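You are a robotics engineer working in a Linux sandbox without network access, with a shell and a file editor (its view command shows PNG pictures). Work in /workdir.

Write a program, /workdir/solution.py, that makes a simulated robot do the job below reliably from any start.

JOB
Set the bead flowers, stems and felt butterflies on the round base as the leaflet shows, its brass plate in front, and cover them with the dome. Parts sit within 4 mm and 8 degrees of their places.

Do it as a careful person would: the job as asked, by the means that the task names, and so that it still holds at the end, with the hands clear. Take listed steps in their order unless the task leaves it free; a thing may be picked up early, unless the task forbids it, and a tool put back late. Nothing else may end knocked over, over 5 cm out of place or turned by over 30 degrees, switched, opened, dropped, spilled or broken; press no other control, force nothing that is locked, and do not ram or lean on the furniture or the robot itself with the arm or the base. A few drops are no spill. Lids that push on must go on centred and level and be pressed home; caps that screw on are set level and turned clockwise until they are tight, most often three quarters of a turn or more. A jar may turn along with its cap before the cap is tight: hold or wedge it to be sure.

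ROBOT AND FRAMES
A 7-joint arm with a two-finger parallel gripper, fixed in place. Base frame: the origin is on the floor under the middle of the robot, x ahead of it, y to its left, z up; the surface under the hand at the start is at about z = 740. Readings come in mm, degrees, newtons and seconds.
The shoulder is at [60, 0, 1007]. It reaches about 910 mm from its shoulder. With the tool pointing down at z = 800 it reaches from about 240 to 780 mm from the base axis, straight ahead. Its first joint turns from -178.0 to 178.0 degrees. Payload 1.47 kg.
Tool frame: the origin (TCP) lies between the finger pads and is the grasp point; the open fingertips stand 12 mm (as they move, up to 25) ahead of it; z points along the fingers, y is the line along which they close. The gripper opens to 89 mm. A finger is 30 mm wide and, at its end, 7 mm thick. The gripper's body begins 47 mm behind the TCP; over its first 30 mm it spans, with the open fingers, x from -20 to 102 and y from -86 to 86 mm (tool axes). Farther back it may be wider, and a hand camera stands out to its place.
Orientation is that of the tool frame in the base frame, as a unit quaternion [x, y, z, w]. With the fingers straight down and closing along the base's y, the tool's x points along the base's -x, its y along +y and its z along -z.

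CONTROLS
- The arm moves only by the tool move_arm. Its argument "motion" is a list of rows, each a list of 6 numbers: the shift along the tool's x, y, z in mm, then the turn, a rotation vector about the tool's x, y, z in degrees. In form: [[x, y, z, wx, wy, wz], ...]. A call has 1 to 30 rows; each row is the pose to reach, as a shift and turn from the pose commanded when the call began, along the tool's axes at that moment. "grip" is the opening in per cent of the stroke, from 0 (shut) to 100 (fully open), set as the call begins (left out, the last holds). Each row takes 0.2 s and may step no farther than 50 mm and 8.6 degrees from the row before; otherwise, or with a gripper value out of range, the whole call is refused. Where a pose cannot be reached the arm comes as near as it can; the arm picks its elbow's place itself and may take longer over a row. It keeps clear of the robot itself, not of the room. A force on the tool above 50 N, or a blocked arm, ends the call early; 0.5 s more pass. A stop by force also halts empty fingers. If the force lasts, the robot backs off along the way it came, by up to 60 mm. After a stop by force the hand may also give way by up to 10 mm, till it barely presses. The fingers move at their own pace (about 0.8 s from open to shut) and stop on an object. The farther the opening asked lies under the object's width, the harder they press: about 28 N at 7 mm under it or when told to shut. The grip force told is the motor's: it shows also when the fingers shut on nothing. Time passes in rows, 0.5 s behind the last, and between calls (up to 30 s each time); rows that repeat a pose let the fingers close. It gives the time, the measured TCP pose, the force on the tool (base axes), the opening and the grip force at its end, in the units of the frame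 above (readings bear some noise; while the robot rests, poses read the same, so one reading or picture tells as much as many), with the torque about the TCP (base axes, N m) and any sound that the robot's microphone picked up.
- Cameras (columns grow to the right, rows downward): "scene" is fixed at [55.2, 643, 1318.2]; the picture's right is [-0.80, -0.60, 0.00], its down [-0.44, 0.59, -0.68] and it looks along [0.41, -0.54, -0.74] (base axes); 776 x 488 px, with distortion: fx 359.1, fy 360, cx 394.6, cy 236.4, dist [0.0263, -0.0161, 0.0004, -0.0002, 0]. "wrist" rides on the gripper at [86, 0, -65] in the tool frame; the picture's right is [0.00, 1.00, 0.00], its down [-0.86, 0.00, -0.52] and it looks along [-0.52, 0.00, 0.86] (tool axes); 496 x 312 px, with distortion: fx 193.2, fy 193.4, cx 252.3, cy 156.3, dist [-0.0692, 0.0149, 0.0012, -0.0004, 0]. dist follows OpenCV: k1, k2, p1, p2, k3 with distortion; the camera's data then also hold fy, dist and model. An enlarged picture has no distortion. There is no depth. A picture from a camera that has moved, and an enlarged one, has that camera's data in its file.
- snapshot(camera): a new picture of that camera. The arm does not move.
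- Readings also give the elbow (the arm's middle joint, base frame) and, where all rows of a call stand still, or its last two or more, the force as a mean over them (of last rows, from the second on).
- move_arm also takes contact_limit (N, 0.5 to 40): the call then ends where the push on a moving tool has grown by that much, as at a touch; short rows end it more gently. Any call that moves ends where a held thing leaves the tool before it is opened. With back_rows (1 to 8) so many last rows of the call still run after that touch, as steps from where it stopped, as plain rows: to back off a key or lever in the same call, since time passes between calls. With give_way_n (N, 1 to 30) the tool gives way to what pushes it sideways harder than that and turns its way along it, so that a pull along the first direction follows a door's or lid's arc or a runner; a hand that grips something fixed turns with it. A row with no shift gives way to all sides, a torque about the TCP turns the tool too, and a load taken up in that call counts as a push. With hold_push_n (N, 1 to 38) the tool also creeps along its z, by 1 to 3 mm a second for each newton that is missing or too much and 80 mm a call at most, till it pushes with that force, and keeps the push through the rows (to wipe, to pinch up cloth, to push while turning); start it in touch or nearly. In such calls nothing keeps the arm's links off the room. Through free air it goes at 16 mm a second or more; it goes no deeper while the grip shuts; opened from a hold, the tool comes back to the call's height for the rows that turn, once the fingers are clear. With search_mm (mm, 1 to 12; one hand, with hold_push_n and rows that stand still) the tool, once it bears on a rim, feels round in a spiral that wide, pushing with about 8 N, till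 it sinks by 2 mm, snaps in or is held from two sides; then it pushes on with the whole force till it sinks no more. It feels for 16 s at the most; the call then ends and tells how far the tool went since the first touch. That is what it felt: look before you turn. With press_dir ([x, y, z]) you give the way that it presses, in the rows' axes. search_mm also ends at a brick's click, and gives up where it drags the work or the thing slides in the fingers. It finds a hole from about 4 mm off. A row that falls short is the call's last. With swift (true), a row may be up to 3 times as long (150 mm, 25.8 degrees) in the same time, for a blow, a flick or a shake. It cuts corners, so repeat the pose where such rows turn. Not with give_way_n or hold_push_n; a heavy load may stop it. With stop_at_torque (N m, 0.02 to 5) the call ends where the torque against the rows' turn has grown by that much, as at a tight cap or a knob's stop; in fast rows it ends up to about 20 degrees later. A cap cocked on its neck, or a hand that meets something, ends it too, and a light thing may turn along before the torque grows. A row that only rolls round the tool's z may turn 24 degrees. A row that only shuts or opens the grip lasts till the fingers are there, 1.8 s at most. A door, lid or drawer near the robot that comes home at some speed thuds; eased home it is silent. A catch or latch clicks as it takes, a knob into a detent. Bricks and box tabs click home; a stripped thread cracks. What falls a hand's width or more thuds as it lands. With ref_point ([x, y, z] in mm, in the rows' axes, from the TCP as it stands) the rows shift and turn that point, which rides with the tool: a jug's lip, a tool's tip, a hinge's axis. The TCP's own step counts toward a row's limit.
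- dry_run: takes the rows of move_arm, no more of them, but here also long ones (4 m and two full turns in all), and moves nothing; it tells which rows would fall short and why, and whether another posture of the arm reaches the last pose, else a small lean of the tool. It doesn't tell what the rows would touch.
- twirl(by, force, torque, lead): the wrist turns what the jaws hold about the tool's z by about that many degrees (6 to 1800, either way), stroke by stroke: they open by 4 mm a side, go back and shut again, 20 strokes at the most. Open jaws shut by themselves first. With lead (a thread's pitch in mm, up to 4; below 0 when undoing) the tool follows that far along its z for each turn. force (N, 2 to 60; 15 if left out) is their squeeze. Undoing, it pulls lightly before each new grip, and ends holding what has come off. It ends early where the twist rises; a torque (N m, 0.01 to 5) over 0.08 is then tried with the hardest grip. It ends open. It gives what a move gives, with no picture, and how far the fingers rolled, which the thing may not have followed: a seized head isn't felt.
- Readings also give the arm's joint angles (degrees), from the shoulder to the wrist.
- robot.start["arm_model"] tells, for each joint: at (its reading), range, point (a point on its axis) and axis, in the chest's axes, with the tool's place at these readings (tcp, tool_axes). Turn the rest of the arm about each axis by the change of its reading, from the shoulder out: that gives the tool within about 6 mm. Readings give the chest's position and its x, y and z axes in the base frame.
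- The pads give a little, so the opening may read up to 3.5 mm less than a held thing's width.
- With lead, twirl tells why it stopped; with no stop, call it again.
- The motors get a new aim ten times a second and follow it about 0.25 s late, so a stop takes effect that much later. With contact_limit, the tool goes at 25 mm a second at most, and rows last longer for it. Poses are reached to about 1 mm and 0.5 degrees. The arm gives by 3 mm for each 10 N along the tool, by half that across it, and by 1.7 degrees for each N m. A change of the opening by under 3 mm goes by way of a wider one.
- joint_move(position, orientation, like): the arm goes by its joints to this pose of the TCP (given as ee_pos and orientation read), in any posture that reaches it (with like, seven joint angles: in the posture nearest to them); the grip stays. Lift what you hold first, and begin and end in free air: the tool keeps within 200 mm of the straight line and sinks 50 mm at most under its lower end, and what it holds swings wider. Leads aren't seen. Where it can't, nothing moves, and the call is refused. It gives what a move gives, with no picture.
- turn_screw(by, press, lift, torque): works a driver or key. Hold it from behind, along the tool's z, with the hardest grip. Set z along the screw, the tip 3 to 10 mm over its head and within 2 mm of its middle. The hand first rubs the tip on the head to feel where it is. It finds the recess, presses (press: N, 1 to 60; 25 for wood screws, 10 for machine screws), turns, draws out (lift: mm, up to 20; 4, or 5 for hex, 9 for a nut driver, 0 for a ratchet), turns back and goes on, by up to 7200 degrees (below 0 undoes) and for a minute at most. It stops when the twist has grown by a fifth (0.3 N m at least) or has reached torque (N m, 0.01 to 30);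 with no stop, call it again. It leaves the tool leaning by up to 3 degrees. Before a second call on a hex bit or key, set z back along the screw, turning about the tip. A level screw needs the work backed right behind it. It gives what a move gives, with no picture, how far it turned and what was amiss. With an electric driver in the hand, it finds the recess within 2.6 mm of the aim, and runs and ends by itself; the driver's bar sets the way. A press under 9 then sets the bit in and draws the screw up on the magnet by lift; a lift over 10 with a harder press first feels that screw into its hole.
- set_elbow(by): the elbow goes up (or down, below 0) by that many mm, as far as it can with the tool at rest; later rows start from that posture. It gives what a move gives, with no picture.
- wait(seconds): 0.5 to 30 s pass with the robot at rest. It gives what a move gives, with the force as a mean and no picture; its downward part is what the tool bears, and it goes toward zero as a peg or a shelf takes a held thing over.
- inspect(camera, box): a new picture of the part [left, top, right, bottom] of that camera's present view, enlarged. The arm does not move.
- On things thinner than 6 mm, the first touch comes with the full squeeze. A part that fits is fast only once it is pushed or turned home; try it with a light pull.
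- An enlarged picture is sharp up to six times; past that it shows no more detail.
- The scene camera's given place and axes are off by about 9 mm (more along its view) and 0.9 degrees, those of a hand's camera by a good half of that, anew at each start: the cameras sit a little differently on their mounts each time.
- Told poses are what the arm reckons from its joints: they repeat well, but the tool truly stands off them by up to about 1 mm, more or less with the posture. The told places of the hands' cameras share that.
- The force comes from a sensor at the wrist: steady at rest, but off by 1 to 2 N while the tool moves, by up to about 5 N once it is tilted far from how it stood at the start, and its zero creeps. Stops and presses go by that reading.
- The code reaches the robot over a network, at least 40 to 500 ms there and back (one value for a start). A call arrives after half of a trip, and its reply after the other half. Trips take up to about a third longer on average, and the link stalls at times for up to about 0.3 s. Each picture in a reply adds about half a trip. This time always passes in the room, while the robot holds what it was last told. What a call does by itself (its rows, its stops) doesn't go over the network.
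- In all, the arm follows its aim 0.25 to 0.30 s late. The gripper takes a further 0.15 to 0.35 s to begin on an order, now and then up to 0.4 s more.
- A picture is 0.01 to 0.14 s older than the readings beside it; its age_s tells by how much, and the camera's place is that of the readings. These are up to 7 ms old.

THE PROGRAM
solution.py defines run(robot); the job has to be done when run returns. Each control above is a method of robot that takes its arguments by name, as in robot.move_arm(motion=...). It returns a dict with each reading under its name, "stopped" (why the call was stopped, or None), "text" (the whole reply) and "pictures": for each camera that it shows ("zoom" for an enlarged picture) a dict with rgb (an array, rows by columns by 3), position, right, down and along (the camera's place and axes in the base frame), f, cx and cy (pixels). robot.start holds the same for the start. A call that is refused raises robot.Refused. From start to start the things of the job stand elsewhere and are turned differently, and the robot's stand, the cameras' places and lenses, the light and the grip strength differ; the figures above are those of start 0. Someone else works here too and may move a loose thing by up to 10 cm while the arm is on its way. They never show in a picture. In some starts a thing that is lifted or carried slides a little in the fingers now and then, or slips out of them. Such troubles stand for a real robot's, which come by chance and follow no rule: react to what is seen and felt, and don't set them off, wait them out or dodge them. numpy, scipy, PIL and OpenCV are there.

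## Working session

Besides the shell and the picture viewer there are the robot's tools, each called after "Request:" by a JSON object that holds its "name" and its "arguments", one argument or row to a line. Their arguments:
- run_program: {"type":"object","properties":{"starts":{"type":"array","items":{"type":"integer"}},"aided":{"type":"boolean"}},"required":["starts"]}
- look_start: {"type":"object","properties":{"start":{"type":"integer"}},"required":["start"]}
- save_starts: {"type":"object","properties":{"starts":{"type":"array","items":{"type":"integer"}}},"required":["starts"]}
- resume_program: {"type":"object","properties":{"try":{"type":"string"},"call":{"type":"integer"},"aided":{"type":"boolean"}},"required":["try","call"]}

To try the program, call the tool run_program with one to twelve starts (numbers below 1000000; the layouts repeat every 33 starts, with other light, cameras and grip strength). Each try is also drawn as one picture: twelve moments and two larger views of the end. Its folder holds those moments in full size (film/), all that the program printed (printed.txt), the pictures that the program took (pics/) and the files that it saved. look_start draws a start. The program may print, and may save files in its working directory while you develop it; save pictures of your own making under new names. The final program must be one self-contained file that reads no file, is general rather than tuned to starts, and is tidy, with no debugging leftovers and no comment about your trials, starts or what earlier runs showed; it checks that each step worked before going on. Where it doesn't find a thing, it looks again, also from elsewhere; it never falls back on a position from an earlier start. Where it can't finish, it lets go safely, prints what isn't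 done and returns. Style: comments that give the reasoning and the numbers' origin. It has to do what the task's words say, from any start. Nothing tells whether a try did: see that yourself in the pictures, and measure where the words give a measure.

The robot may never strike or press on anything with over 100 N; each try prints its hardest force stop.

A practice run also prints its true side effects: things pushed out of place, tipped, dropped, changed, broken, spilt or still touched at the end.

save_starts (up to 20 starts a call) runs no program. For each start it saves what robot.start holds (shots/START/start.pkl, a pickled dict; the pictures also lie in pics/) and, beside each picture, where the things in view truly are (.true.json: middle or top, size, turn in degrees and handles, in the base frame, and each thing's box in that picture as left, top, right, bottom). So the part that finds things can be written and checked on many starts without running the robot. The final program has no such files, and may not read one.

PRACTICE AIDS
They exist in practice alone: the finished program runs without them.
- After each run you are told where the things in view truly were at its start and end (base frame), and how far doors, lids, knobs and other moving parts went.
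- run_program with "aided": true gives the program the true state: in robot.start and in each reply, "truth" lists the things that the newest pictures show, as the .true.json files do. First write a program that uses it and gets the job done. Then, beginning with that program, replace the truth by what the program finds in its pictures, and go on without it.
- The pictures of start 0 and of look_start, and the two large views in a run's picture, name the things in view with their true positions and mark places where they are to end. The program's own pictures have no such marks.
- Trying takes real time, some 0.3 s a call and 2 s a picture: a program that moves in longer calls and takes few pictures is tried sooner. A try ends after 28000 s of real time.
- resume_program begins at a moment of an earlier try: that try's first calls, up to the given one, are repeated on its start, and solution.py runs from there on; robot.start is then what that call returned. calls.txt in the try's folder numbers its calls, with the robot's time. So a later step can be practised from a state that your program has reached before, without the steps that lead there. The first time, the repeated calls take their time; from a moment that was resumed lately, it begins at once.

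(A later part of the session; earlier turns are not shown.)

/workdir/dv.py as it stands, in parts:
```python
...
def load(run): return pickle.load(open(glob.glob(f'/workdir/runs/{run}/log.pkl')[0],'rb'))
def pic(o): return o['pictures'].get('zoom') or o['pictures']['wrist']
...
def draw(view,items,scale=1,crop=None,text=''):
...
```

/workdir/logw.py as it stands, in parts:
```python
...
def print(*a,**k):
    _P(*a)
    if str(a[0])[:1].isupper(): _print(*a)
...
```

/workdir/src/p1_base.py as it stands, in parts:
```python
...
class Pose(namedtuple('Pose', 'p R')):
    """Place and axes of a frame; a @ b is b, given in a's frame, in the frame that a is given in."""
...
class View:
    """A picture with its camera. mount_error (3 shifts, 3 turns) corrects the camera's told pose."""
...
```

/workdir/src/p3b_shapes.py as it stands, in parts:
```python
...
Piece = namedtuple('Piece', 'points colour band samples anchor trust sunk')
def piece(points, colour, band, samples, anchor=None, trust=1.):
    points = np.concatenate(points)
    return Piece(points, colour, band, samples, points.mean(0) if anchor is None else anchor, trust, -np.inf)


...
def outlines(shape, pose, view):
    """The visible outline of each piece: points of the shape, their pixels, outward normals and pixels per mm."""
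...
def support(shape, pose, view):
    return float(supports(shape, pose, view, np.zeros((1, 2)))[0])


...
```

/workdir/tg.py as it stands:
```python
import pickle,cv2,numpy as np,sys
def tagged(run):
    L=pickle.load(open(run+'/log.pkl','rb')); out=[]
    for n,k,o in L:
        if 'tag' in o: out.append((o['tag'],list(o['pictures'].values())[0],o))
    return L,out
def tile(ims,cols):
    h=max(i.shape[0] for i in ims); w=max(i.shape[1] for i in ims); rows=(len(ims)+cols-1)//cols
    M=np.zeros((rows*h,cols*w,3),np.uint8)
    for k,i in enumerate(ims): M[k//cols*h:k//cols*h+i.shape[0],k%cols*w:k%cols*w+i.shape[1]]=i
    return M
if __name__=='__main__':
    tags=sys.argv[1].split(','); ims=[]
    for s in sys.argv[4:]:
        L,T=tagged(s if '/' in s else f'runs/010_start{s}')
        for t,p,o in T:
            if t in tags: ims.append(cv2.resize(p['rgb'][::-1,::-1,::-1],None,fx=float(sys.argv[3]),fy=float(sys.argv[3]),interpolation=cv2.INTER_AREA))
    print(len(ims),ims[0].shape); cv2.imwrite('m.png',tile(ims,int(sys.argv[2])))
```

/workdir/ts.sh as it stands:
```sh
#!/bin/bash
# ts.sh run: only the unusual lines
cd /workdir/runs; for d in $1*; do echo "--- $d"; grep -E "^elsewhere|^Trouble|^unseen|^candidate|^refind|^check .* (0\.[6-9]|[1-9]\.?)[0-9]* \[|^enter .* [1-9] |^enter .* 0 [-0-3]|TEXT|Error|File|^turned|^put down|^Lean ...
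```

Request:
{"name": "run_program", "arguments": {
  "starts": [14,4,0,2,6,7,9,10,11,12,13,15],
  "aided": true
}}

```text
start 14: the program ran to its end; ended at 723 s after 406 calls; force stops 0; side effects: none; picture: runs/017_start14/film.png
truly, at the start (base frame, mm): round walnut base middle [393.0, 375.0, 765.0], turned 137.0 degrees; red bead flower middle [499.0, 159.0, 765.0], turned -45.0 degrees; yellow bead flower middle [561.0, 103.0, 765.0], turned 85.0 degrees; pink bead flower middle [453.0, 205.0, 765.0], turned -45.0 degrees; short brass stem middle [205.0, 471.0, 776.0], turned 43.0 degrees; orange felt butterfly middle [283.0, 658.0, 781.0], turned -45.0 degrees; medium brass stem middle [163.0, 495.0, 788.0], turned -45.0 degrees; blue felt butterfly middle [251.0, 541.0, 781.0], turned -45.0 degrees; long brass stem middle [240.0, 417.0, 800.0], turned -45.0 degrees; purple felt butterfly middle [364.0, 576.0, 781.0], turned -45.0 degrees; clear display dome middle [622.0, 247.0, 831.0], turned -45.0 degrees; grey bead board middle [414.0, 378.0, 757.0], turned -45.0 degrees
truly, at the end (base frame, mm): round walnut base middle [382.0, 347.0, 765.0], turned -45.0 degrees; red bead flower middle [344.0, 309.0, 780.0], turned -60.0 degrees; yellow bead flower middle [371.0, 408.0, 780.0], turned -132.0 degrees; pink bead flower middle [442.0, 336.0, 780.0], turned 143.0 degrees; orange felt butterfly middle [394.0, 310.0, 822.0], turned -45.0 degrees; blue felt butterfly middle [344.0, 360.0, 846.0], turned -45.0 degrees; purple felt butterfly middle [397.0, 363.0, 871.0], turned -45.0 degrees; clear display dome middle [382.0, 347.0, 853.0], turned -45.0 degrees; grey bead board middle [414.0, 378.0, 757.0], turned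 -45.0 degrees; dome display leaflet middle [625.0, 563.0, 873.0], turned -49.0 degrees
Done: all parts are set and covered.

start 4: the program ran to its end; ended at 636 s after 391 calls; force stops 0; side effects: none; picture: runs/017_start4/film.png
truly, at the start (base frame, mm): round walnut base middle [399.0, 460.0, 765.0], turned 47.0 degrees; red bead flower middle [498.0, 230.0, 765.0], turned -45.0 degrees; yellow bead flower middle [544.0, 184.0, 765.0], turned -45.0 degrees; pink bead flower middle [453.0, 276.0, 765.0], turned -45.0 degrees; short brass stem middle [201.0, 527.0, 776.0], turned -45.0 degrees; orange felt butterfly middle [283.0, 728.0, 781.0], turned -45.0 degrees; medium brass stem middle [163.0, 566.0, 788.0], turned -45.0 degrees; blue felt butterfly middle [251.0, 612.0, 781.0], turned -45.0 degrees; long brass stem middle [240.0, 488.0, 800.0], turned -45.0 degrees; purple felt butterfly middle [364.0, 647.0, 781.0], turned -45.0 degrees; clear display dome middle [622.0, 318.0, 831.0], turned -45.0 degrees
truly, at the end (base frame, mm): round walnut base middle [398.0, 461.0, 765.0], turned -45.0 degrees; red bead flower middle [360.0, 424.0, 780.0], turned -116.0 degrees; yellow bead flower middle [387.0, 521.0, 780.0], turned -72.0 degrees; pink bead flower middle [459.0, 450.0, 780.0], turned -114.0 degrees; orange felt butterfly middle [411.0, 423.0, 822.0], turned -45.0 degrees; medium brass stem middle [360.0, 474.0, 802.0], turned -76.0 degrees; blue felt butterfly middle [361.0, 475.0, 846.0], turned -45.0 degrees; long brass stem middle [414.0, 477.0, 815.0], turned -62.0 degrees; purple felt butterfly middle [415.0, 477.0, 871.0], turned -45.0 degrees; clear display dome middle [399.0, 460.0, 853.0], turned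 -30.0 degrees; grey bead board middle [414.0, 449.0, 757.0], turned -45.0 degrees; dome display leaflet middle [583.0, 661.0, 873.0], turned -46.0 degrees
Done: all parts are set and covered.

start 0: the program ran to its end; ended at 637 s after 364 calls; force stops 0; side effects: none; picture: runs/017_start0/film.png
truly, at the start (base frame, mm): round walnut base middle [449.0, 414.0, 765.0], turned -45.0 degrees; red bead flower middle [498.0, 159.0, 765.0], turned -45.0 degrees; yellow bead flower middle [544.0, 113.0, 765.0], turned -45.0 degrees; pink bead flower middle [436.0, 213.0, 765.0], turned -139.0 degrees; short brass stem middle [201.0, 456.0, 776.0], turned -45.0 degrees; orange felt butterfly middle [283.0, 658.0, 781.0], turned -45.0 degrees; medium brass stem middle [163.0, 495.0, 788.0], turned -45.0 degrees; blue felt butterfly middle [251.0, 541.0, 781.0], turned -45.0 degrees; long brass stem middle [240.0, 417.0, 800.0], turned -45.0 degrees; purple felt butterfly middle [364.0, 576.0, 781.0], turned -45.0 degrees; clear display dome middle [622.0, 248.0, 831.0], turned -45.0 degrees; grey bead board middle [414.0, 378.0, 757.0], turned -45.0 degrees; dome display leaflet middle [587.0, 593.0, 873.0], turned -44.0 degrees
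truly, at the end (base frame, mm): round walnut base middle [449.0, 414.0, 765.0], turned -45.0 degrees; red bead flower middle [411.0, 376.0, 780.0], turned -15.0 degrees; yellow bead flower middle [439.0, 474.0, 780.0], turned 0.0 degrees; pink bead flower middle [510.0, 403.0, 780.0], turned -124.0 degrees; orange felt butterfly middle [461.0, 376.0, 822.0], turned -45.0 degrees; medium brass stem middle [411.0, 427.0, 802.0], turned -79.0 degrees; blue felt butterfly middle [411.0, 427.0, 846.0], turned -45.0 degrees; long brass stem middle [464.0, 430.0, 815.0], turned -64.0 degrees; purple felt butterfly middle [464.0, 430.0, 871.0], turned -45.0 degrees; clear display dome middle [449.0, 414.0, 853.0], turned -30.0 degrees; grey bead board middle [414.0, 378.0, 757.0], turned -45.0 degrees; dome display leaflet middle [587.0, 593.0, 873.0], turned -44.0 degrees
Trouble: a move ended early (stopped in row 2: the held thing left the tool; the commanded pose is now the measured one)
Done: all parts are set and covered.

start 2: the program ran to its end; ended at 731 s after 404 calls; force stops 0; side effects: none; picture: runs/017_start2/film.png
truly, at the start (base frame, mm): round walnut base middle [520.0, 484.0, 765.0], turned -45.0 degrees; red bead flower middle [569.0, 230.0, 765.0], turned -45.0 degrees; yellow bead flower middle [597.0, 184.0, 765.0], turned 118.0 degrees; pink bead flower middle [508.0, 286.0, 765.0], turned 27.0 degrees; short brass stem middle [272.0, 527.0, 776.0], turned -45.0 degrees; orange felt butterfly middle [354.0, 728.0, 781.0], turned -45.0 degrees; medium brass stem middle [233.0, 566.0, 788.0], turned -45.0 degrees; blue felt butterfly middle [322.0, 612.0, 781.0], turned -45.0 degrees; long brass stem middle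 [311.0, 488.0, 800.0], turned -45.0 degrees; purple felt butterfly middle [435.0, 647.0, 781.0], turned -45.0 degrees; clear display dome middle [693.0, 318.0, 831.0], turned -45.0 degrees
truly, at the end (base frame, mm): round walnut base middle [520.0, 484.0, 765.0], turned -45.0 degrees; red bead flower middle [482.0, 447.0, 780.0], turned -13.0 degrees; yellow bead flower middle [509.0, 545.0, 780.0], turned 164.0 degrees; pink bead flower middle [580.0, 473.0, 780.0], turned 58.0 degrees; short brass stem middle [532.0, 446.0, 790.0], turned -57.0 degrees; orange felt butterfly middle [532.0, 446.0, 822.0], turned -45.0 degrees; medium brass stem middle [481.0, 497.0, 802.0], turned -62.0 degrees; blue felt butterfly middle [482.0, 498.0, 846.0], turned -45.0 degrees; long brass stem middle [535.0, 501.0, 815.0], turned -62.0 degrees; purple felt butterfly middle [536.0, 501.0, 871.0], turned -45.0 degrees; clear display dome middle [519.0, 486.0, 853.0], turned -15.0 degrees; grey bead board middle [484.0, 449.0, 757.0], turned -45.0 degrees; dome display leaflet middle [681.0, 655.0, 873.0], turned -40.0 degrees
Done: all parts are set and covered.

start 6: the program ran to its end; ended at 694 s after 346 calls; force stops 0; side effects: none; picture: runs/017_start6/film.png
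truly, at the start (base frame, mm): round walnut base middle [414.0, 378.0, 765.0], turned -45.0 degrees; red bead flower middle [469.0, 140.0, 765.0], turned 120.0 degrees; yellow bead flower middle [509.0, 78.0, 765.0], turned -45.0 degrees; pink bead flower middle [417.0, 170.0, 765.0], turned -45.0 degrees; short brass stem middle [166.0, 421.0, 776.0], turned -45.0 degrees; orange felt butterfly middle [247.0, 622.0, 781.0], turned -45.0 degrees; medium brass stem middle [127.0, 460.0, 788.0], turned -45.0 degrees; blue felt butterfly middle [216.0, 506.0, 781.0], turned -45.0 degrees; long brass stem middle [205.0, 382.0, 800.0], turned -45.0 degrees; purple felt butterfly middle [329.0, 541.0, 781.0], turned -45.0 degrees; clear display dome middle [587.0, 212.0, 831.0], turned -45.0 degrees; grey bead board middle [378.0, 343.0, 757.0], turned -45.0 degrees
truly, at the end (base frame, mm): round walnut base middle [414.0, 378.0, 765.0], turned -45.0 degrees; red bead flower middle [377.0, 341.0, 780.0], turned 165.0 degrees; yellow bead flower middle [403.0, 439.0, 780.0], turned 0.0 degrees; pink bead flower middle [473.0, 368.0, 780.0], turned -45.0 degrees; orange felt butterfly middle [427.0, 340.0, 822.0], turned -45.0 degrees; blue felt butterfly middle [376.0, 391.0, 846.0], turned -45.0 degrees; purple felt butterfly middle [430.0, 394.0, 871.0], turned -45.0 degrees; clear display dome middle [414.0, 378.0, 853.0], turned -30.0 degrees; grey bead board middle [378.0, 343.0, 757.0], turned -45.0 degrees; dome display leaflet middle [567.0, 560.0, 873.0], turned -50.0 degrees
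Done: all parts are set and covered.

start 7: the program ran to its end; ended at 681 s after 334 calls; force stops 0; side effects: none; picture: runs/017_start7/film.png
truly, at the start (base frame, mm): round walnut base middle [520.0, 414.0, 765.0], turned -45.0 degrees; red bead flower middle [569.0, 159.0, 765.0], turned -45.0 degrees; yellow bead flower middle [619.0, 97.0, 765.0], turned 147.0 degrees; pink bead flower middle [512.0, 221.0, 765.0], turned -21.0 degrees; short brass stem middle [272.0, 456.0, 776.0], turned -45.0 degrees; orange felt butterfly middle [354.0, 658.0, 781.0], turned -45.0 degrees; medium brass stem middle [233.0, 495.0, 788.0], turned -45.0 degrees; blue felt butterfly middle [322.0, 541.0, 781.0], turned -45.0 degrees; long brass stem middle [311.0, 417.0, 800.0], turned -45.0 degrees; purple felt butterfly middle [435.0, 576.0, 781.0], turned -45.0 degrees; clear display dome middle [693.0, 248.0, 831.0], turned -45.0 degrees; grey bead board middle [484.0, 378.0, 757.0], turned -45.0 degrees
truly, at the end (base frame, mm): round walnut base middle [520.0, 414.0, 765.0], turned -45.0 degrees; red bead flower middle [482.0, 376.0, 780.0], turned 0.0 degrees; yellow bead flower middle [509.0, 474.0, 780.0], turned -167.0 degrees; pink bead flower middle [580.0, 403.0, 780.0], turned 9.0 degrees; orange felt butterfly middle [533.0, 376.0, 822.0], turned -46.0 degrees; blue felt butterfly middle [482.0, 427.0, 846.0], turned -45.0 degrees; long brass stem middle [535.0, 430.0, 815.0], turned -62.0 degrees; purple felt butterfly middle [535.0, 430.0, 871.0], turned -45.0 degrees; clear display dome middle [520.0, 414.0, 853.0], turned -30.0 degrees; grey bead board middle [484.0, 378.0, 757.0], turned -45.0 degrees; dome display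 leaflet middle [670.0, 587.0, 873.0], turned -48.0 degrees
Done: all parts are set and covered.

start 9: the program ran to its end; ended at 714 s after 369 calls; force stops 0; side effects: none; picture: runs/017_start9/film.png
truly, at the start (base frame, mm): round walnut base middle [414.0, 520.0, 765.0], turned -45.0 degrees; red bead flower middle [463.0, 265.0, 765.0], turned -45.0 degrees; yellow bead flower middle [509.0, 219.0, 765.0], turned -45.0 degrees; pink bead flower middle [417.0, 311.0, 765.0], turned -45.0 degrees; short brass stem middle [170.0, 540.0, 776.0], turned -5.0 degrees; orange felt butterfly middle [247.0, 764.0, 781.0], turned -45.0 degrees; medium brass stem middle [127.0, 601.0, 788.0], turned -45.0 degrees; blue felt butterfly middle [216.0, 647.0, 781.0], turned -45.0 degrees; long brass stem middle [205.0, 523.0, 800.0], turned -45.0 degrees; purple felt butterfly middle [329.0, 682.0, 781.0], turned -45.0 degrees; clear display dome middle [572.0, 364.0, 831.0], turned -51.0 degrees
truly, at the end (base frame, mm): round walnut base middle [414.0, 520.0, 765.0], turned -45.0 degrees; red bead flower middle [377.0, 482.0, 780.0], turned -13.0 degrees; yellow bead flower middle [403.0, 580.0, 780.0], turned 0.0 degrees; pink bead flower middle [474.0, 509.0, 780.0], turned -45.0 degrees; orange felt butterfly middle [427.0, 482.0, 822.0], turned -45.0 degrees; blue felt butterfly middle [375.0, 533.0, 846.0], turned -45.0 degrees; purple felt butterfly middle [430.0, 535.0, 871.0], turned -45.0 degrees; clear display dome middle [413.0, 519.0, 853.0], turned -21.0 degrees; grey bead board middle [378.0, 484.0, 757.0], turned -45.0 degrees; dome display leaflet middle [579.0, 684.0, 873.0], turned -50.0 degrees
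Done: all parts are set and covered.

start 10: the program ran to its end; ended at 805 s after 439 calls; force stops 0; side effects: none; picture: runs/017_start10/film.png
truly, at the start (base frame, mm): round walnut base middle [378.0, 414.0, 765.0], turned -45.0 degrees; red bead flower middle [428.0, 159.0, 765.0], turned -45.0 degrees; yellow bead flower middle [474.0, 113.0, 765.0], turned -45.0 degrees; pink bead flower middle [364.0, 214.0, 765.0], turned -162.0 degrees; short brass stem middle [117.0, 443.0, 776.0], turned -139.0 degrees; orange felt butterfly middle [212.0, 658.0, 781.0], turned -45.0 degrees; medium brass stem middle [92.0, 495.0, 788.0], turned -45.0 degrees; blue felt butterfly middle [180.0, 541.0, 781.0], turned -45.0 degrees; long brass stem middle [170.0, 417.0, 800.0], turned -45.0 degrees; purple felt butterfly middle [293.0, 576.0, 781.0], turned -45.0 degrees; clear display dome middle [551.0, 248.0, 831.0], turned -45.0 degrees; grey bead board middle [343.0, 378.0, 757.0], turned -45.0 degrees
truly, at the end (base frame, mm): round walnut base middle [378.0, 414.0, 765.0], turned -45.0 degrees; red bead flower middle [341.0, 377.0, 780.0], turned -15.0 degrees; yellow bead flower middle [368.0, 474.0, 780.0], turned 0.0 degrees; pink bead flower middle [438.0, 403.0, 780.0], turned -162.0 degrees; orange felt butterfly middle [391.0, 376.0, 822.0], turned -45.0 degrees; blue felt butterfly middle [340.0, 427.0, 846.0], turned -45.0 degrees; purple felt butterfly middle [394.0, 429.0, 871.0], turned -45.0 degrees; clear display dome middle [378.0, 414.0, 853.0], turned 31.0 degrees; grey bead board middle [343.0, 378.0, 757.0], turned -45.0 degrees; dome display leaflet middle [589.0, 515.0, 873.0], turned -46.0 degrees
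Trouble: the base is not seen
Trouble: the base is not seen
Done: all parts are set and covered.

start 11: the program ran to its end; ended at 603 s after 350 calls; force stops 0; side effects: none; picture: runs/017_start11/film.png
truly, at the start (base frame, mm): round walnut base middle [484.0, 520.0, 765.0], turned -45.0 degrees; red bead flower middle [534.0, 265.0, 765.0], turned -45.0 degrees; yellow bead flower middle [567.0, 209.0, 765.0], turned -148.0 degrees; pink bead flower middle [488.0, 311.0, 765.0], turned -45.0 degrees; short brass stem middle [237.0, 562.0, 776.0], turned -45.0 degrees; orange felt butterfly middle [318.0, 764.0, 781.0], turned -45.0 degrees; medium brass stem middle [198.0, 601.0, 788.0], turned -45.0 degrees; blue felt butterfly middle [286.0, 647.0, 781.0], turned -45.0 degrees; long brass stem middle [276.0, 523.0, 800.0], turned -45.0 degrees; purple felt butterfly middle [400.0, 682.0, 781.0], turned -45.0 degrees; clear display dome middle [658.0, 354.0, 831.0], turned -45.0 degrees
truly, at the end (base frame, mm): round walnut base middle [484.0, 520.0, 765.0], turned -45.0 degrees; red bead flower middle [447.0, 482.0, 780.0], turned 0.0 degrees; yellow bead flower middle [474.0, 580.0, 780.0], turned -148.0 degrees; pink bead flower middle [544.0, 509.0, 780.0], turned -30.0 degrees; orange felt butterfly middle [497.0, 481.0, 822.0], turned -44.0 degrees; blue felt butterfly middle [446.0, 533.0, 846.0], turned -45.0 degrees; long brass stem middle [500.0, 535.0, 815.0], turned -63.0 degrees; purple felt butterfly middle [500.0, 535.0, 871.0], turned -45.0 degrees; clear display dome middle [485.0, 520.0, 853.0], turned -15.0 degrees; grey bead board middle [449.0, 484.0, 757.0], turned -45.0 degrees; dome display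 leaflet middle [680.0, 648.0, 873.0], turned -44.0 degrees
Done: all parts are set and covered.

start 12: the program ran to its end; ended at 561 s after 332 calls; force stops 0; side effects: none; picture: runs/017_start12/film.png
truly, at the start (base frame, mm): round walnut base middle [484.0, 520.0, 765.0], turned -45.0 degrees; red bead flower middle [534.0, 265.0, 765.0], turned -45.0 degrees; yellow bead flower middle [560.0, 218.0, 765.0], turned -168.0 degrees; pink bead flower middle [488.0, 311.0, 765.0], turned -45.0 degrees; short brass stem middle [237.0, 562.0, 776.0], turned -45.0 degrees; orange felt butterfly middle [318.0, 764.0, 781.0], turned -45.0 degrees; medium brass stem middle [198.0, 601.0, 788.0], turned -45.0 degrees; blue felt butterfly middle [286.0, 647.0, 781.0], turned -45.0 degrees; long brass stem middle [276.0, 523.0, 800.0], turned -45.0 degrees; purple felt butterfly middle [399.0, 682.0, 781.0], turned -45.0 degrees; clear display dome middle [658.0, 354.0, 831.0], turned -45.0 degrees; grey bead board middle [449.0, 484.0, 757.0], turned -45.0 degrees
truly, at the end (base frame, mm): round walnut base middle [484.0, 520.0, 765.0], turned -45.0 degrees; red bead flower middle [447.0, 483.0, 780.0], turned 0.0 degrees; yellow bead flower middle [473.0, 579.0, 780.0], turned -121.0 degrees; pink bead flower middle [544.0, 509.0, 780.0], turned -45.0 degrees; orange felt butterfly middle [497.0, 481.0, 822.0], turned -45.0 degrees; medium brass stem middle [446.0, 533.0, 802.0], turned -60.0 degrees; blue felt butterfly middle [446.0, 532.0, 846.0], turned -45.0 degrees; purple felt butterfly middle [500.0, 535.0, 871.0], turned -45.0 degrees; clear display dome middle [484.0, 520.0, 853.0], turned -15.0 degrees; grey bead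 board middle [449.0, 484.0, 757.0], turned -45.0 degrees; dome display leaflet middle [629.0, 688.0, 873.0], turned -46.0 degrees
Done: all parts are set and covered.

start 13: the program ran to its end; ended at 657 s after 345 calls; force stops 0; side effects: none; picture: runs/017_start13/film.png
truly, at the start (base frame, mm): round walnut base middle [484.0, 449.0, 765.0], turned -45.0 degrees; red bead flower middle [534.0, 195.0, 765.0], turned -45.0 degrees; yellow bead flower middle [580.0, 149.0, 765.0], turned -45.0 degrees; pink bead flower middle [498.0, 250.0, 765.0], turned -7.0 degrees; short brass stem middle [237.0, 491.0, 776.0], turned -45.0 degrees; orange felt butterfly middle [318.0, 693.0, 781.0], turned -45.0 degrees; medium brass stem middle [198.0, 530.0, 788.0], turned -45.0 degrees; blue felt butterfly middle [286.0, 576.0, 781.0], turned -45.0 degrees; long brass stem middle [276.0, 453.0, 800.0], turned -45.0 degrees; purple felt butterfly middle [400.0, 612.0, 781.0], turned -45.0 degrees; clear display dome middle [658.0, 283.0, 831.0], turned -45.0 degrees; grey bead board middle [449.0, 414.0, 757.0], turned -45.0 degrees
truly, at the end (base frame, mm): round walnut base middle [484.0, 449.0, 765.0], turned -45.0 degrees; red bead flower middle [447.0, 412.0, 780.0], turned -15.0 degrees; yellow bead flower middle [474.0, 510.0, 780.0], turned 0.0 degrees; pink bead flower middle [544.0, 438.0, 780.0], turned -7.0 degrees; short brass stem middle [497.0, 411.0, 790.0], turned -60.0 degrees; orange felt butterfly middle [498.0, 411.0, 822.0], turned -45.0 degrees; medium brass stem middle [446.0, 462.0, 802.0], turned -77.0 degrees; blue felt butterfly middle [446.0, 462.0, 846.0], turned -45.0 degrees; long brass stem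 middle [500.0, 465.0, 815.0], turned -61.0 degrees; purple felt butterfly middle [501.0, 466.0, 871.0], turned -45.0 degrees; clear display dome middle [484.0, 449.0, 853.0], turned -10.0 degrees; grey bead board middle [449.0, 414.0, 757.0], turned -45.0 degrees; dome display leaflet middle [689.0, 573.0, 873.0], turned -44.0 degrees
Done: all parts are set and covered.

start 15: the program ran to its end; ended at 551 s after 338 calls; force stops 0; side effects: none; picture: runs/017_start15/film.png
truly, at the start (base frame, mm): round walnut base middle [520.0, 343.0, 765.0], turned -45.0 degrees; red bead flower middle [569.0, 88.0, 765.0], turned -45.0 degrees; yellow bead flower middle [615.0, 43.0, 765.0], turned -45.0 degrees; pink bead flower middle [513.0, 122.0, 765.0], turned 124.0 degrees; short brass stem middle [272.0, 385.0, 776.0], turned -45.0 degrees; orange felt butterfly middle [354.0, 587.0, 781.0], turned -45.0 degrees; medium brass stem middle [233.0, 424.0, 788.0], turned -45.0 degrees; blue felt butterfly middle [322.0, 470.0, 781.0], turned -45.0 degrees; long brass stem middle [311.0, 347.0, 800.0], turned -45.0 degrees; purple felt butterfly middle [435.0, 506.0, 781.0], turned -45.0 degrees; clear display dome middle [693.0, 177.0, 831.0], turned -45.0 degrees; grey bead board middle [484.0, 308.0, 757.0], turned -45.0 degrees
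truly, at the end (base frame, mm): round walnut base middle [520.0, 343.0, 765.0], turned -45.0 degrees; red bead flower middle [482.0, 305.0, 780.0], turned -15.0 degrees; yellow bead flower middle [509.0, 403.0, 780.0], turned 0.0 degrees; pink bead flower middle [580.0, 332.0, 780.0], turned 125.0 degrees; short brass stem middle [533.0, 305.0, 790.0], turned -61.0 degrees; orange felt butterfly middle [533.0, 305.0, 822.0], turned -45.0 degrees; medium brass stem middle [482.0, 356.0, 802.0], turned -68.0 degrees; blue felt butterfly middle [482.0, 356.0, 846.0], turned -45.0 degrees; long brass stem middle [535.0, 359.0, 815.0], turned -62.0 degrees; purple felt butterfly middle [536.0, 359.0, 871.0], turned -45.0 degrees; clear display dome middle [522.0, 343.0, 853.0], turned -14.0 degrees; grey bead board middle [484.0, 308.0, 757.0], turned -45.0 degrees; dome display leaflet middle [731.0, 469.0, 873.0], turned -47.0 degrees
Done: all parts are set and covered.
```

```bash
cd /workdir; python tf.py 017 | grep -v "moved.*flower.*780.\] tilt"; ./ts.sh 017 | grep -v "^turned\|^Done"; grep -h "^dome down" runs/017*/trace.txt; for d in runs/017*; do grep "^review" $d/trace.txt | tail -6 | awk '{printf "%s ", $NF}'; echo; done
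```

```text
017_start0 | turn 0 | red 0.7/0 | yel 0.6/0 | pin 1.0/0 | sho 0.3/0 | med 0.3/0 | lon 0.7/0 | ora 0.8/0/0 | blu 0.3/0/0 | pur 0.7/0/0 | dom 0.0/0
   moved red bead flower calls 38 39 [498. 159. 787.] [498. 159. 765.] tilt 0
   moved clear display dome calls 342 343 [622. 248. 988.] [448. 415. 985.] tilt 0
   moved clear display dome calls 347 348 [449. 413. 867.] [449. 414. 853.] tilt 0
017_start10 | turn 0 | red 0.7/0 | yel 0.6/0 | pin 0.4/0 | sho 0.3/0 | med 0.8/0 | lon 0.7/0 | ora 0.3/0/0 | blu 0.3/0/0 | pur 0.7/0/0 | dom 0.0/0
017_start11 | turn 0 | red 0.7/0 | yel 0.6/0 | pin 0.4/0 | sho 0.9/0 | med 0.3/0 | lon 0.7/0 | ora 0.9/0/1 | blu 0.3/0/0 | pur 0.7/0/0 | dom 1.0/0
017_start12 | turn 0 | red 0.7/0 | yel 1.2/0 | pin 0.4/0 | sho 0.9/0 | med 0.3/0 | lon 0.7/0 | ora 0.9/0/0 | blu 0.8/0/0 | pur 0.7/0/0 | dom 0.0/0
017_start13 | turn 0 | red 0.7/0 | yel 1.1/0 | pin 0.4/0 | sho 0.3/0 | med 0.3/0 | lon 0.6/0 | ora 1.3/0/0 | blu 0.3/0/0 | pur 2.0/0/0 | dom 0.0/0
017_start14 | turn 0 | red 0.7/0 | yel 1.0/0 | pin 0.4/0 | sho 1.4/0 | med 0.9/0 | lon 0.7/0 | ora 1.4/0/0 | blu 0.3/0/0 | pur 0.7/0/0 | dom 0.0/0
017_start15 | turn 0 | red 0.7/0 | yel 0.4/0 | pin 0.4/0 | sho 0.3/0 | med 0.3/0 | lon 0.7/0 | ora 0.3/0/0 | blu 0.3/0/0 | pur 0.6/0/0 | dom 2.0/0
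017_start2 | turn 0 | red 0.7/0 | yel 1.0/0 | pin 0.4/0 | sho 0.8/0 | med 0.9/0 | lon 1.5/0 | ora 0.8/0/0 | blu 1.3/0/0 | pur 1.5/0/0 | dom 2.2/0
017_start4 | turn 0 | red 0.7/0 | yel 0.4/0 | pin 1.0/0 | sho 0.3/0 | med 0.3/0 | lon 0.6/0 | ora 0.3/0/0 | blu 1.7/0/0 | pur 1.5/0/0 | dom 1.4/0
017_start6 | turn 0 | red 0.7/0 | yel 1.0/0 | pin 1.3/0 | sho 0.8/0 | med 0.9/0 | lon 0.7/0 | ora 0.3/0/0 | blu 0.3/0/0 | pur 0.6/0/0 | dom 0.0/0
017_start7 | turn 0 | red 0.7/0 | yel 0.4/0 | pin 0.4/0 | sho 0.3/0 | med 0.3/0 | lon 0.7/0 | ora 0.3/0/-1 | blu 0.3/0/0 | pur 0.7/0/0 | dom 0.0/0
017_start9 | turn 0 | red 0.7/0 | yel 0.4/0 | pin 0.4/0 | sho 0.8/0 | med 0.9/0 | lon 0.8/0 | ora 0.3/0/0 | blu 0.9/0/0 | pur 0.7/0/0 | dom 1.4/0
   moved clear display dome calls 335 336 [572. 364. 831.] [579. 297. 831.] tilt 0
--- 017_start0
     TEXT time: 100.3 | ee_pos: [497.6, 159.9, 877.0] | orientation: [-0.501, 0.866, -0.001, 0.002] | contact_force: [-0.2, 0.6, 0.1] | wrist_torque: [-0.07, -0.01, 0.0] 
Trouble: a move ended early (stopped in row 2: the held thing left the tool; the commanded pose is now the measured one)
enter the pink flower 0 1.84 [-1.7 -1.7  5.2]
enter the pink flower 1 5.0 [0.1 0.4 0.1]
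check the long stem 1.31 [-2.6  4.1  1.9] [-3.1 -2.   0. ]
--- 017_start10
refind 0.47 [377.1 413.9 780.2] -46
refind 0.64 [377.3 414.1 780.2] -44
check the medium stem 1.01 [-4.  -0.   0.9] [-1.4 -4.5  0. ]
check the blue butterfly 0.95 [2.9 2.4 0.4] [-0.8  1.6  0. ]
refind 0.77 [377.1 413.  780.2] -44
refind 0.02 [ 78.5 393.7 780.2] -32
refind 0.01 [217.  192.1 780.2] 42
refind 0.02 [ 75.2 351.  780.2] -28
refind 0.01 [262.  115.3 780.2] -76
refind 0.01 [277.3  89.1 780.2] 86
refind 0.15 [388.2 438.1 780.2] -70
Trouble: the base is not seen
refind 0.02 [277.   94.7 780.2] 94
refind 0.02 [ 83.8 351.2 780.2] 2
refind 0.02 [ 69.4 356.2 780.2] -34
refind 0.02 [355.1   9.4 780.2] 174
refind 0.02 [ 44.5 358.8 780.2] -142
refind 0.01 [275.2  85.8 780.2] 88
Trouble: the base is not seen
--- 017_start11
check the purple butterfly 1.14 [3.4 3.  0.1] [-1.3  1.6 -0.1]
--- 017_start12
enter the purple butterfly 0 1.54 [0.4 0.5 0.7]
enter the purple butterfly 1 5.0 [ 0.5  0.  -0.1]
--- 017_start13
enter the blue butterfly 0 2.33 [-0.2  0.   0.6]
enter the blue butterfly 1 5.0 [-0.1 -0.1  0.1]
--- 017_start14
refind 0.58 [394.1 375.7 780.7] 136
--- 017_start15
refind 0.73 [519.4 343.  780.5] -44
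--- 017_start2
refind 0.82 [517.6 483.8 781.5] -46
check the orange butterfly 0.79 [ 2.8  1.5 -0.5] [-0.4  3.1 -0.6]
check the blue butterfly 0.91 [ 1.4  3.3 -0.7] [-0.7  1.2 -0.2]
check the blue butterfly 0.89 [ 2.4  2.6 -0.3] [-0.3  1.8 -0.1]
check the blue butterfly 0.89 [ 1.2  3.3 -0.5] [-0.9  1.4  0.2]
--- 017_start4
enter the pink flower 0 1.44 [-0.3 -0.3  0.4]
enter the pink flower 1 0.8 [-0.1  0.3  0.6]
enter the pink flower 2 0.14 [ 0.7 -0.6  1.2]
enter the pink flower 3 5.0 [0.4 0.2 0.3]
check the long stem 0.76 [-1.7 -1.6  2. ] [ 1.6 -0.9  0. ]
--- 017_start6
refind 0.79 [413.7 378.8 781. ] -44
enter the orange butterfly 0 1.85 [-0.3  0.   0.1]
enter the orange butterfly 1 5.0 [-0.4  0.3 -0.1]
enter the blue butterfly 0 1.26 [0.3 0.3 0.3]
enter the blue butterfly 1 5.0 [-0.1  0.5 -0.6]
--- 017_start7
enter the short stem 0 2.37 [-0.3  0.  -0.3]
enter the short stem 1 5.0 [-0.2 -0.1  0.1]
--- 017_start9
enter the red flower 0 1.27 [-0.4 -0.3 -0.3]
enter the red flower 1 -0.09 [-0.5 -0.1  0.5]
enter the red flower 2 -0.77 [ 0.1 -0.1  0.2]
enter the red flower 3 5.0 [ 0.   0.5 -0.5]
enter the medium stem 0 1.96 [-1.  -0.8  4. ]
enter the medium stem 1 5.0 [0.  0.3 0.1]
enter the orange butterfly 0 2.18 [-0.3 -0.2  0.7]
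enter the orange butterfly 1 5.0 [-0.3  0.1  0.2]
enter the purple butterfly 0 1.69 [-0.4 -0.1  0.9]
enter the purple butterfly 1 5.0 [-0.2 -0.2  0.3]
elsewhere the dome 0.68 [581.4 300.3 750.3] 0
dome down [ 0.  0. -3.] [ 0.2  0.6 -2.5] [-0.1  -0.06  0.  ]
dome down [ 0.2 -0.4 -0.2] [-0.3  0.1 -2. ] [-0.04 -0.01  0.  ]
dome down [ 0.3 -0.1 -0.9] [-0.6  0.  -1.9] [-0.02  0.01  0.  ]
dome down [ 0.  0. -3.] [-1.2  0.1 -1.1] [-0.02 -0.02 -0.02]
dome down [ 0.9  0.2 -0.5] [ 0.9  0.8 -1.3] [-0.07 -0.02  0.03]
dome down [ 0.6 -0.5 -0.5] [-0.3 -0.1 -1.7] [ 0.   -0.07  0.  ]
dome down [ 0.  0. -3.] [ 0.3  0.2 -2.8] [0.06 0.03 0.01]
dome down [-0.2  1.  -0.9] [ 0.4 -0.2 -2.2] [ 0.01 -0.02  0.  ]
dome down [ 1.   0.  -1.2] [ 0.   0.3 -1.6] [-0.07 -0.08 -0.01]
dome down [-0.1 -1.  -0.3] [-0.2  0.2 -0.8] [ 0.06 -0.05  0.01]
dome down [ 0.  0. -3.] [-0.4  0.2 -2.7] [0.   0.   0.01]
dome down [ 0.  0. -3.] [-0.2 -0.1 -2.6] [-0.06  0.    0.  ]
dome down [-0.3 -0.8 -0.8] [ 0.2 -0.6  1.3] [0.04 0.1  0.  ]
0.15 0.27 0.21 0.19 0.1 0.15 
0.27 0.36 0.36 0.17 0.13 0.43 
0.12 0.15 0.1 0.29 0.27 0.15 
0.05 0.11 0.2 0.12 0.17 0.2 
0.29 0.31 0.39 0.22 0.12 0.33 
0.27 0.26 0.32 0.23 0.15 0.26 
0.28 0.26 0.22 0.43 0.48 0.35 
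0.12 0.27 0.17 0.23 0.29 0.38 
0.12 0.32 0.25 0.34 0.4 0.43 
0.19 0.27 0.05 0.31 0.19 0.26 
0.14 0.13 0.25 0.29 0.21 0.21 
0.33 0.36 0.23 0.24 0.31 0.35 
```

```bash
cd /workdir && for s in 10 14 15 2 6; do echo "--- $s"; grep -E "^base|^refind|^==|^Trouble" runs/017_start$s/trace.txt | awk '/^==/{h=$0; next} /^base/{ if ($2<0.45 && $3<0.5) print h " :: " $0; next} {print "     " $0}' | cut -c1-130 | grep -v "refind 0.0"; done; grep -h "^cal" runs/017*/trace.txt; cat vf.py
```

```text
--- 10
== set_part the red flower after call 25 :: base 0.35 0.33 [-0.2 -0.3 -0. ] 0.4
     refind 0.47 [377.1 413.9 780.2] -46
== set_part the pink flower after call 91 :: base 0.21 0.22 [-0.7 -0.4 -0. ] 0.6
     refind 0.64 [377.3 414.1 780.2] -44
== set_part the blue butterfly after call 253 :: base 0.43 0.43 [ 0.4 -0.3 -0. ] -0.1
     refind 0.77 [377.1 413.  780.2] -44
== set_part the dome after call 339 :: base 0.33 0.37 [-1.5 -0.6  0. ] 0.1
     refind 0.15 [388.2 438.1 780.2] -70
     Trouble: the base is not seen
== review  after call 402 :: base 0.41 0.43 [-0.5 -0.3  0. ] -0.9
     Trouble: the base is not seen
== review  after call 423 :: base 0.44 0.45 [-0.2 -0.1 -0. ] -1.0
--- 14
== set_part the yellow flower after call 55 :: base 0.36 0.38 [-0.  -0.1 -0. ] -0.3
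     refind 0.58 [394.1 375.7 780.7] 136
--- 15
== set_part the red flower after call 25 :: base 0.44 0.47 [0.2 0.2 0. ] 0.1
== set_part the pink flower after call 86 :: base 0.16 0.23 [0.1 0.8 0. ] 0.0
     refind 0.73 [519.4 343.  780.5] -44
== review  after call 330 :: base 0.43 0.49 [-1.5  0.3  0. ] -0.5
--- 2
== set_part the yellow flower after call 54 :: base 0.44 0.47 [-0.7  0.1 -0. ] -0.0
== set_part the pink flower after call 83 :: base 0.35 0.36 [0.  0.3 0. ] -0.2
     refind 0.82 [517.6 483.8 781.5] -46
== review  after call 396 :: base 0.42 0.45 [ 0.4 -0.2 -0. ] -0.6
--- 6
== set_part the pink flower after call 87 :: base 0.24 0.25 [ 0.6 -0.1 -0. ] 0.1
     refind 0.79 [413.7 378.8 781. ] -44
cal [ 0.64 -0.58  6.86 -0.03 -0.18 -0.  ] [449.07 413.53 780.69] -45.21 0.049
cal [ 1.57  2.47 -2.43 -0.29 -0.5   0.54] [376.71 413.7  780.23] -44.88 0.059
cal [ 0.11 -2.91 -2.86 -0.09 -0.31  0.32] [484.17 519.59 780.95] -44.95 0.082
cal [-2.22 -2.35  5.59 -0.2  -0.02 -0.04] [484.08 519.75 780.79] -45.14 0.064
cal [-0.58  4.93  8.25 -0.06 -0.03  0.5 ] [484.36 449.41 780.23] -44.92 0.054
cal [ 0.14 -0.68  8.31 -0.57 -0.   -0.03] [393.63 374.96 780.74] 136.93 0.072
cal [-1.32  1.57  0.61 -0.03  0.25  0.28] [518.93 343.38 780.5 ] -44.8 0.098
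cal [ 2.6   1.07 -7.6   0.16  0.14  0.41] [518.45 484.32 781.54] -45.08 0.096
cal [-4.19  3.65 -3.24  0.35 -0.19 -0.48] [398.8  459.85 781.03] 46.84 0.05
cal [-1.04  3.12  5.28  0.45 -0.23  0.18] [413.4  378.47 781.05] -45.03 0.06
cal [-6.07 -6.59 -5.   -0.1  -0.19  0.41] [519.55 413.72 780.44] -45.15 0.065
cal [ 4.78  2.87 -4.68  0.06 -0.38 -0.18] [414.8  519.12 780.27] -45.16 0.068
"""vf.py run who-filter first last : overlays of fits"""
from dv import *
run=glob.glob(f'runs/{sys.argv[1]}*')[0]; L=pickle.load(open(run+'/log.pkl','rb')); F=pickle.load(open(run+'/fits.pkl','rb')); ims={}
a,b=int(sys.argv[3]),int(sys.argv[4]); sc=float(sys.argv[5]) if len(sys.argv)>5 else 1.
for who,shape,p0,p1,views in F:
    if sys.argv[2]!='all' and who not in sys.argv[2].split(','): continue
    for call,(args,kw) in views:
        if a<=call<=b: ims.setdefault(call,[args,[],who])[1].append(([Piece(*p) for p in shape],Pose(*p1)))
out=[draw(View(pic(L[c][2]),*args),items[-3:],sc,None,f'{c} {who}') for c,(args,items,who) in sorted(ims.items())]
print(len(out)); cv2.imwrite('m.png',tile(out[:16],min(4 if sc<=1 else 3,len(out))))
```

```bash
cd /workdir && cat > t14.py <<'E'
from dv import *
out=[]
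for run in ('017_start10','017_start15','017_start6'):
    L=load(run); F=pickle.load(open(f'runs/{run}/fits.pkl','rb'))
    for who,shape,p0,p1,views in F:
        if who=='track_base':
            call,(args,kw)=views[0]; v=View(pic(L[call][2]),*args); sh=[Piece(*p) for p in shape]
            s=support(sh[2:],Pose(*p1),v)
            if s<.46: 
                print(run,call,round(s,2),[(l.piece.colour,len(l.points),round(support([l.piece]+[q._replace(trust=0) for q in sh[2:] if q is not l.piece],Pose(*p1),v),2)) for l in outlines(sh[2:],Pose(*p1),v)])
                out.append(draw(v,[(sh[2:],Pose(*p1))],1,None,f'{run} {call} {s:.2f}'))
cv2.imwrite('m.png',tile(out[:9],3))
E
python t14.py
```

```text
017_start10 55 0.33 [('black', 16, 0.13), ('black', 2, 0.2), ('black', 16, -0.08), ('black', 16, 0.56), ('black', 16, 0.45), ('black', 16, 0.56)]
017_start10 118 0.22 [('black', 16, 0.1), ('black', 16, 1.0), ('black', 16, 0.79), ('red', 60, 0.0), ('yellow', 60, 0.04), ('black', 16, 0.51)]
017_start10 297 0.43 [('yellow', 60, 0.41), ('red', 60, 0.25), ('pink', 42, 0.71)]
017_start10 364 0.37 [('pink', 51, 0.55), ('yellow', 39, 0.58), ('red', 47, 0.0)]
017_start10 409 0.43 [('yellow', 60, 0.36), ('pink', 11, 0.0), ('red', 40, 0.64)]
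017_start10 431 0.45 [('yellow', 60, 0.41), ('pink', 10, 0.0), ('red', 40, 0.63)]
017_start15 113 0.23 [('black', 16, 0.02), ('black', 16, 1.0), ('black', 16, 0.96), ('yellow', 60, 0.0), ('red', 60, 0.0), ('black', 16, 0.62)]
017_start6 114 0.25 [('black', 16, -0.0), ('black', 16, 1.0), ('black', 16, 1.0), ('yellow', 60, 0.0), ('red', 60, 0.0), ('black', 16, 0.92)]
017_start6 345 0.45 [('yellow', 60, 0.37), ('pink', 8, 0.0), ('red', 40, 0.67)]
```

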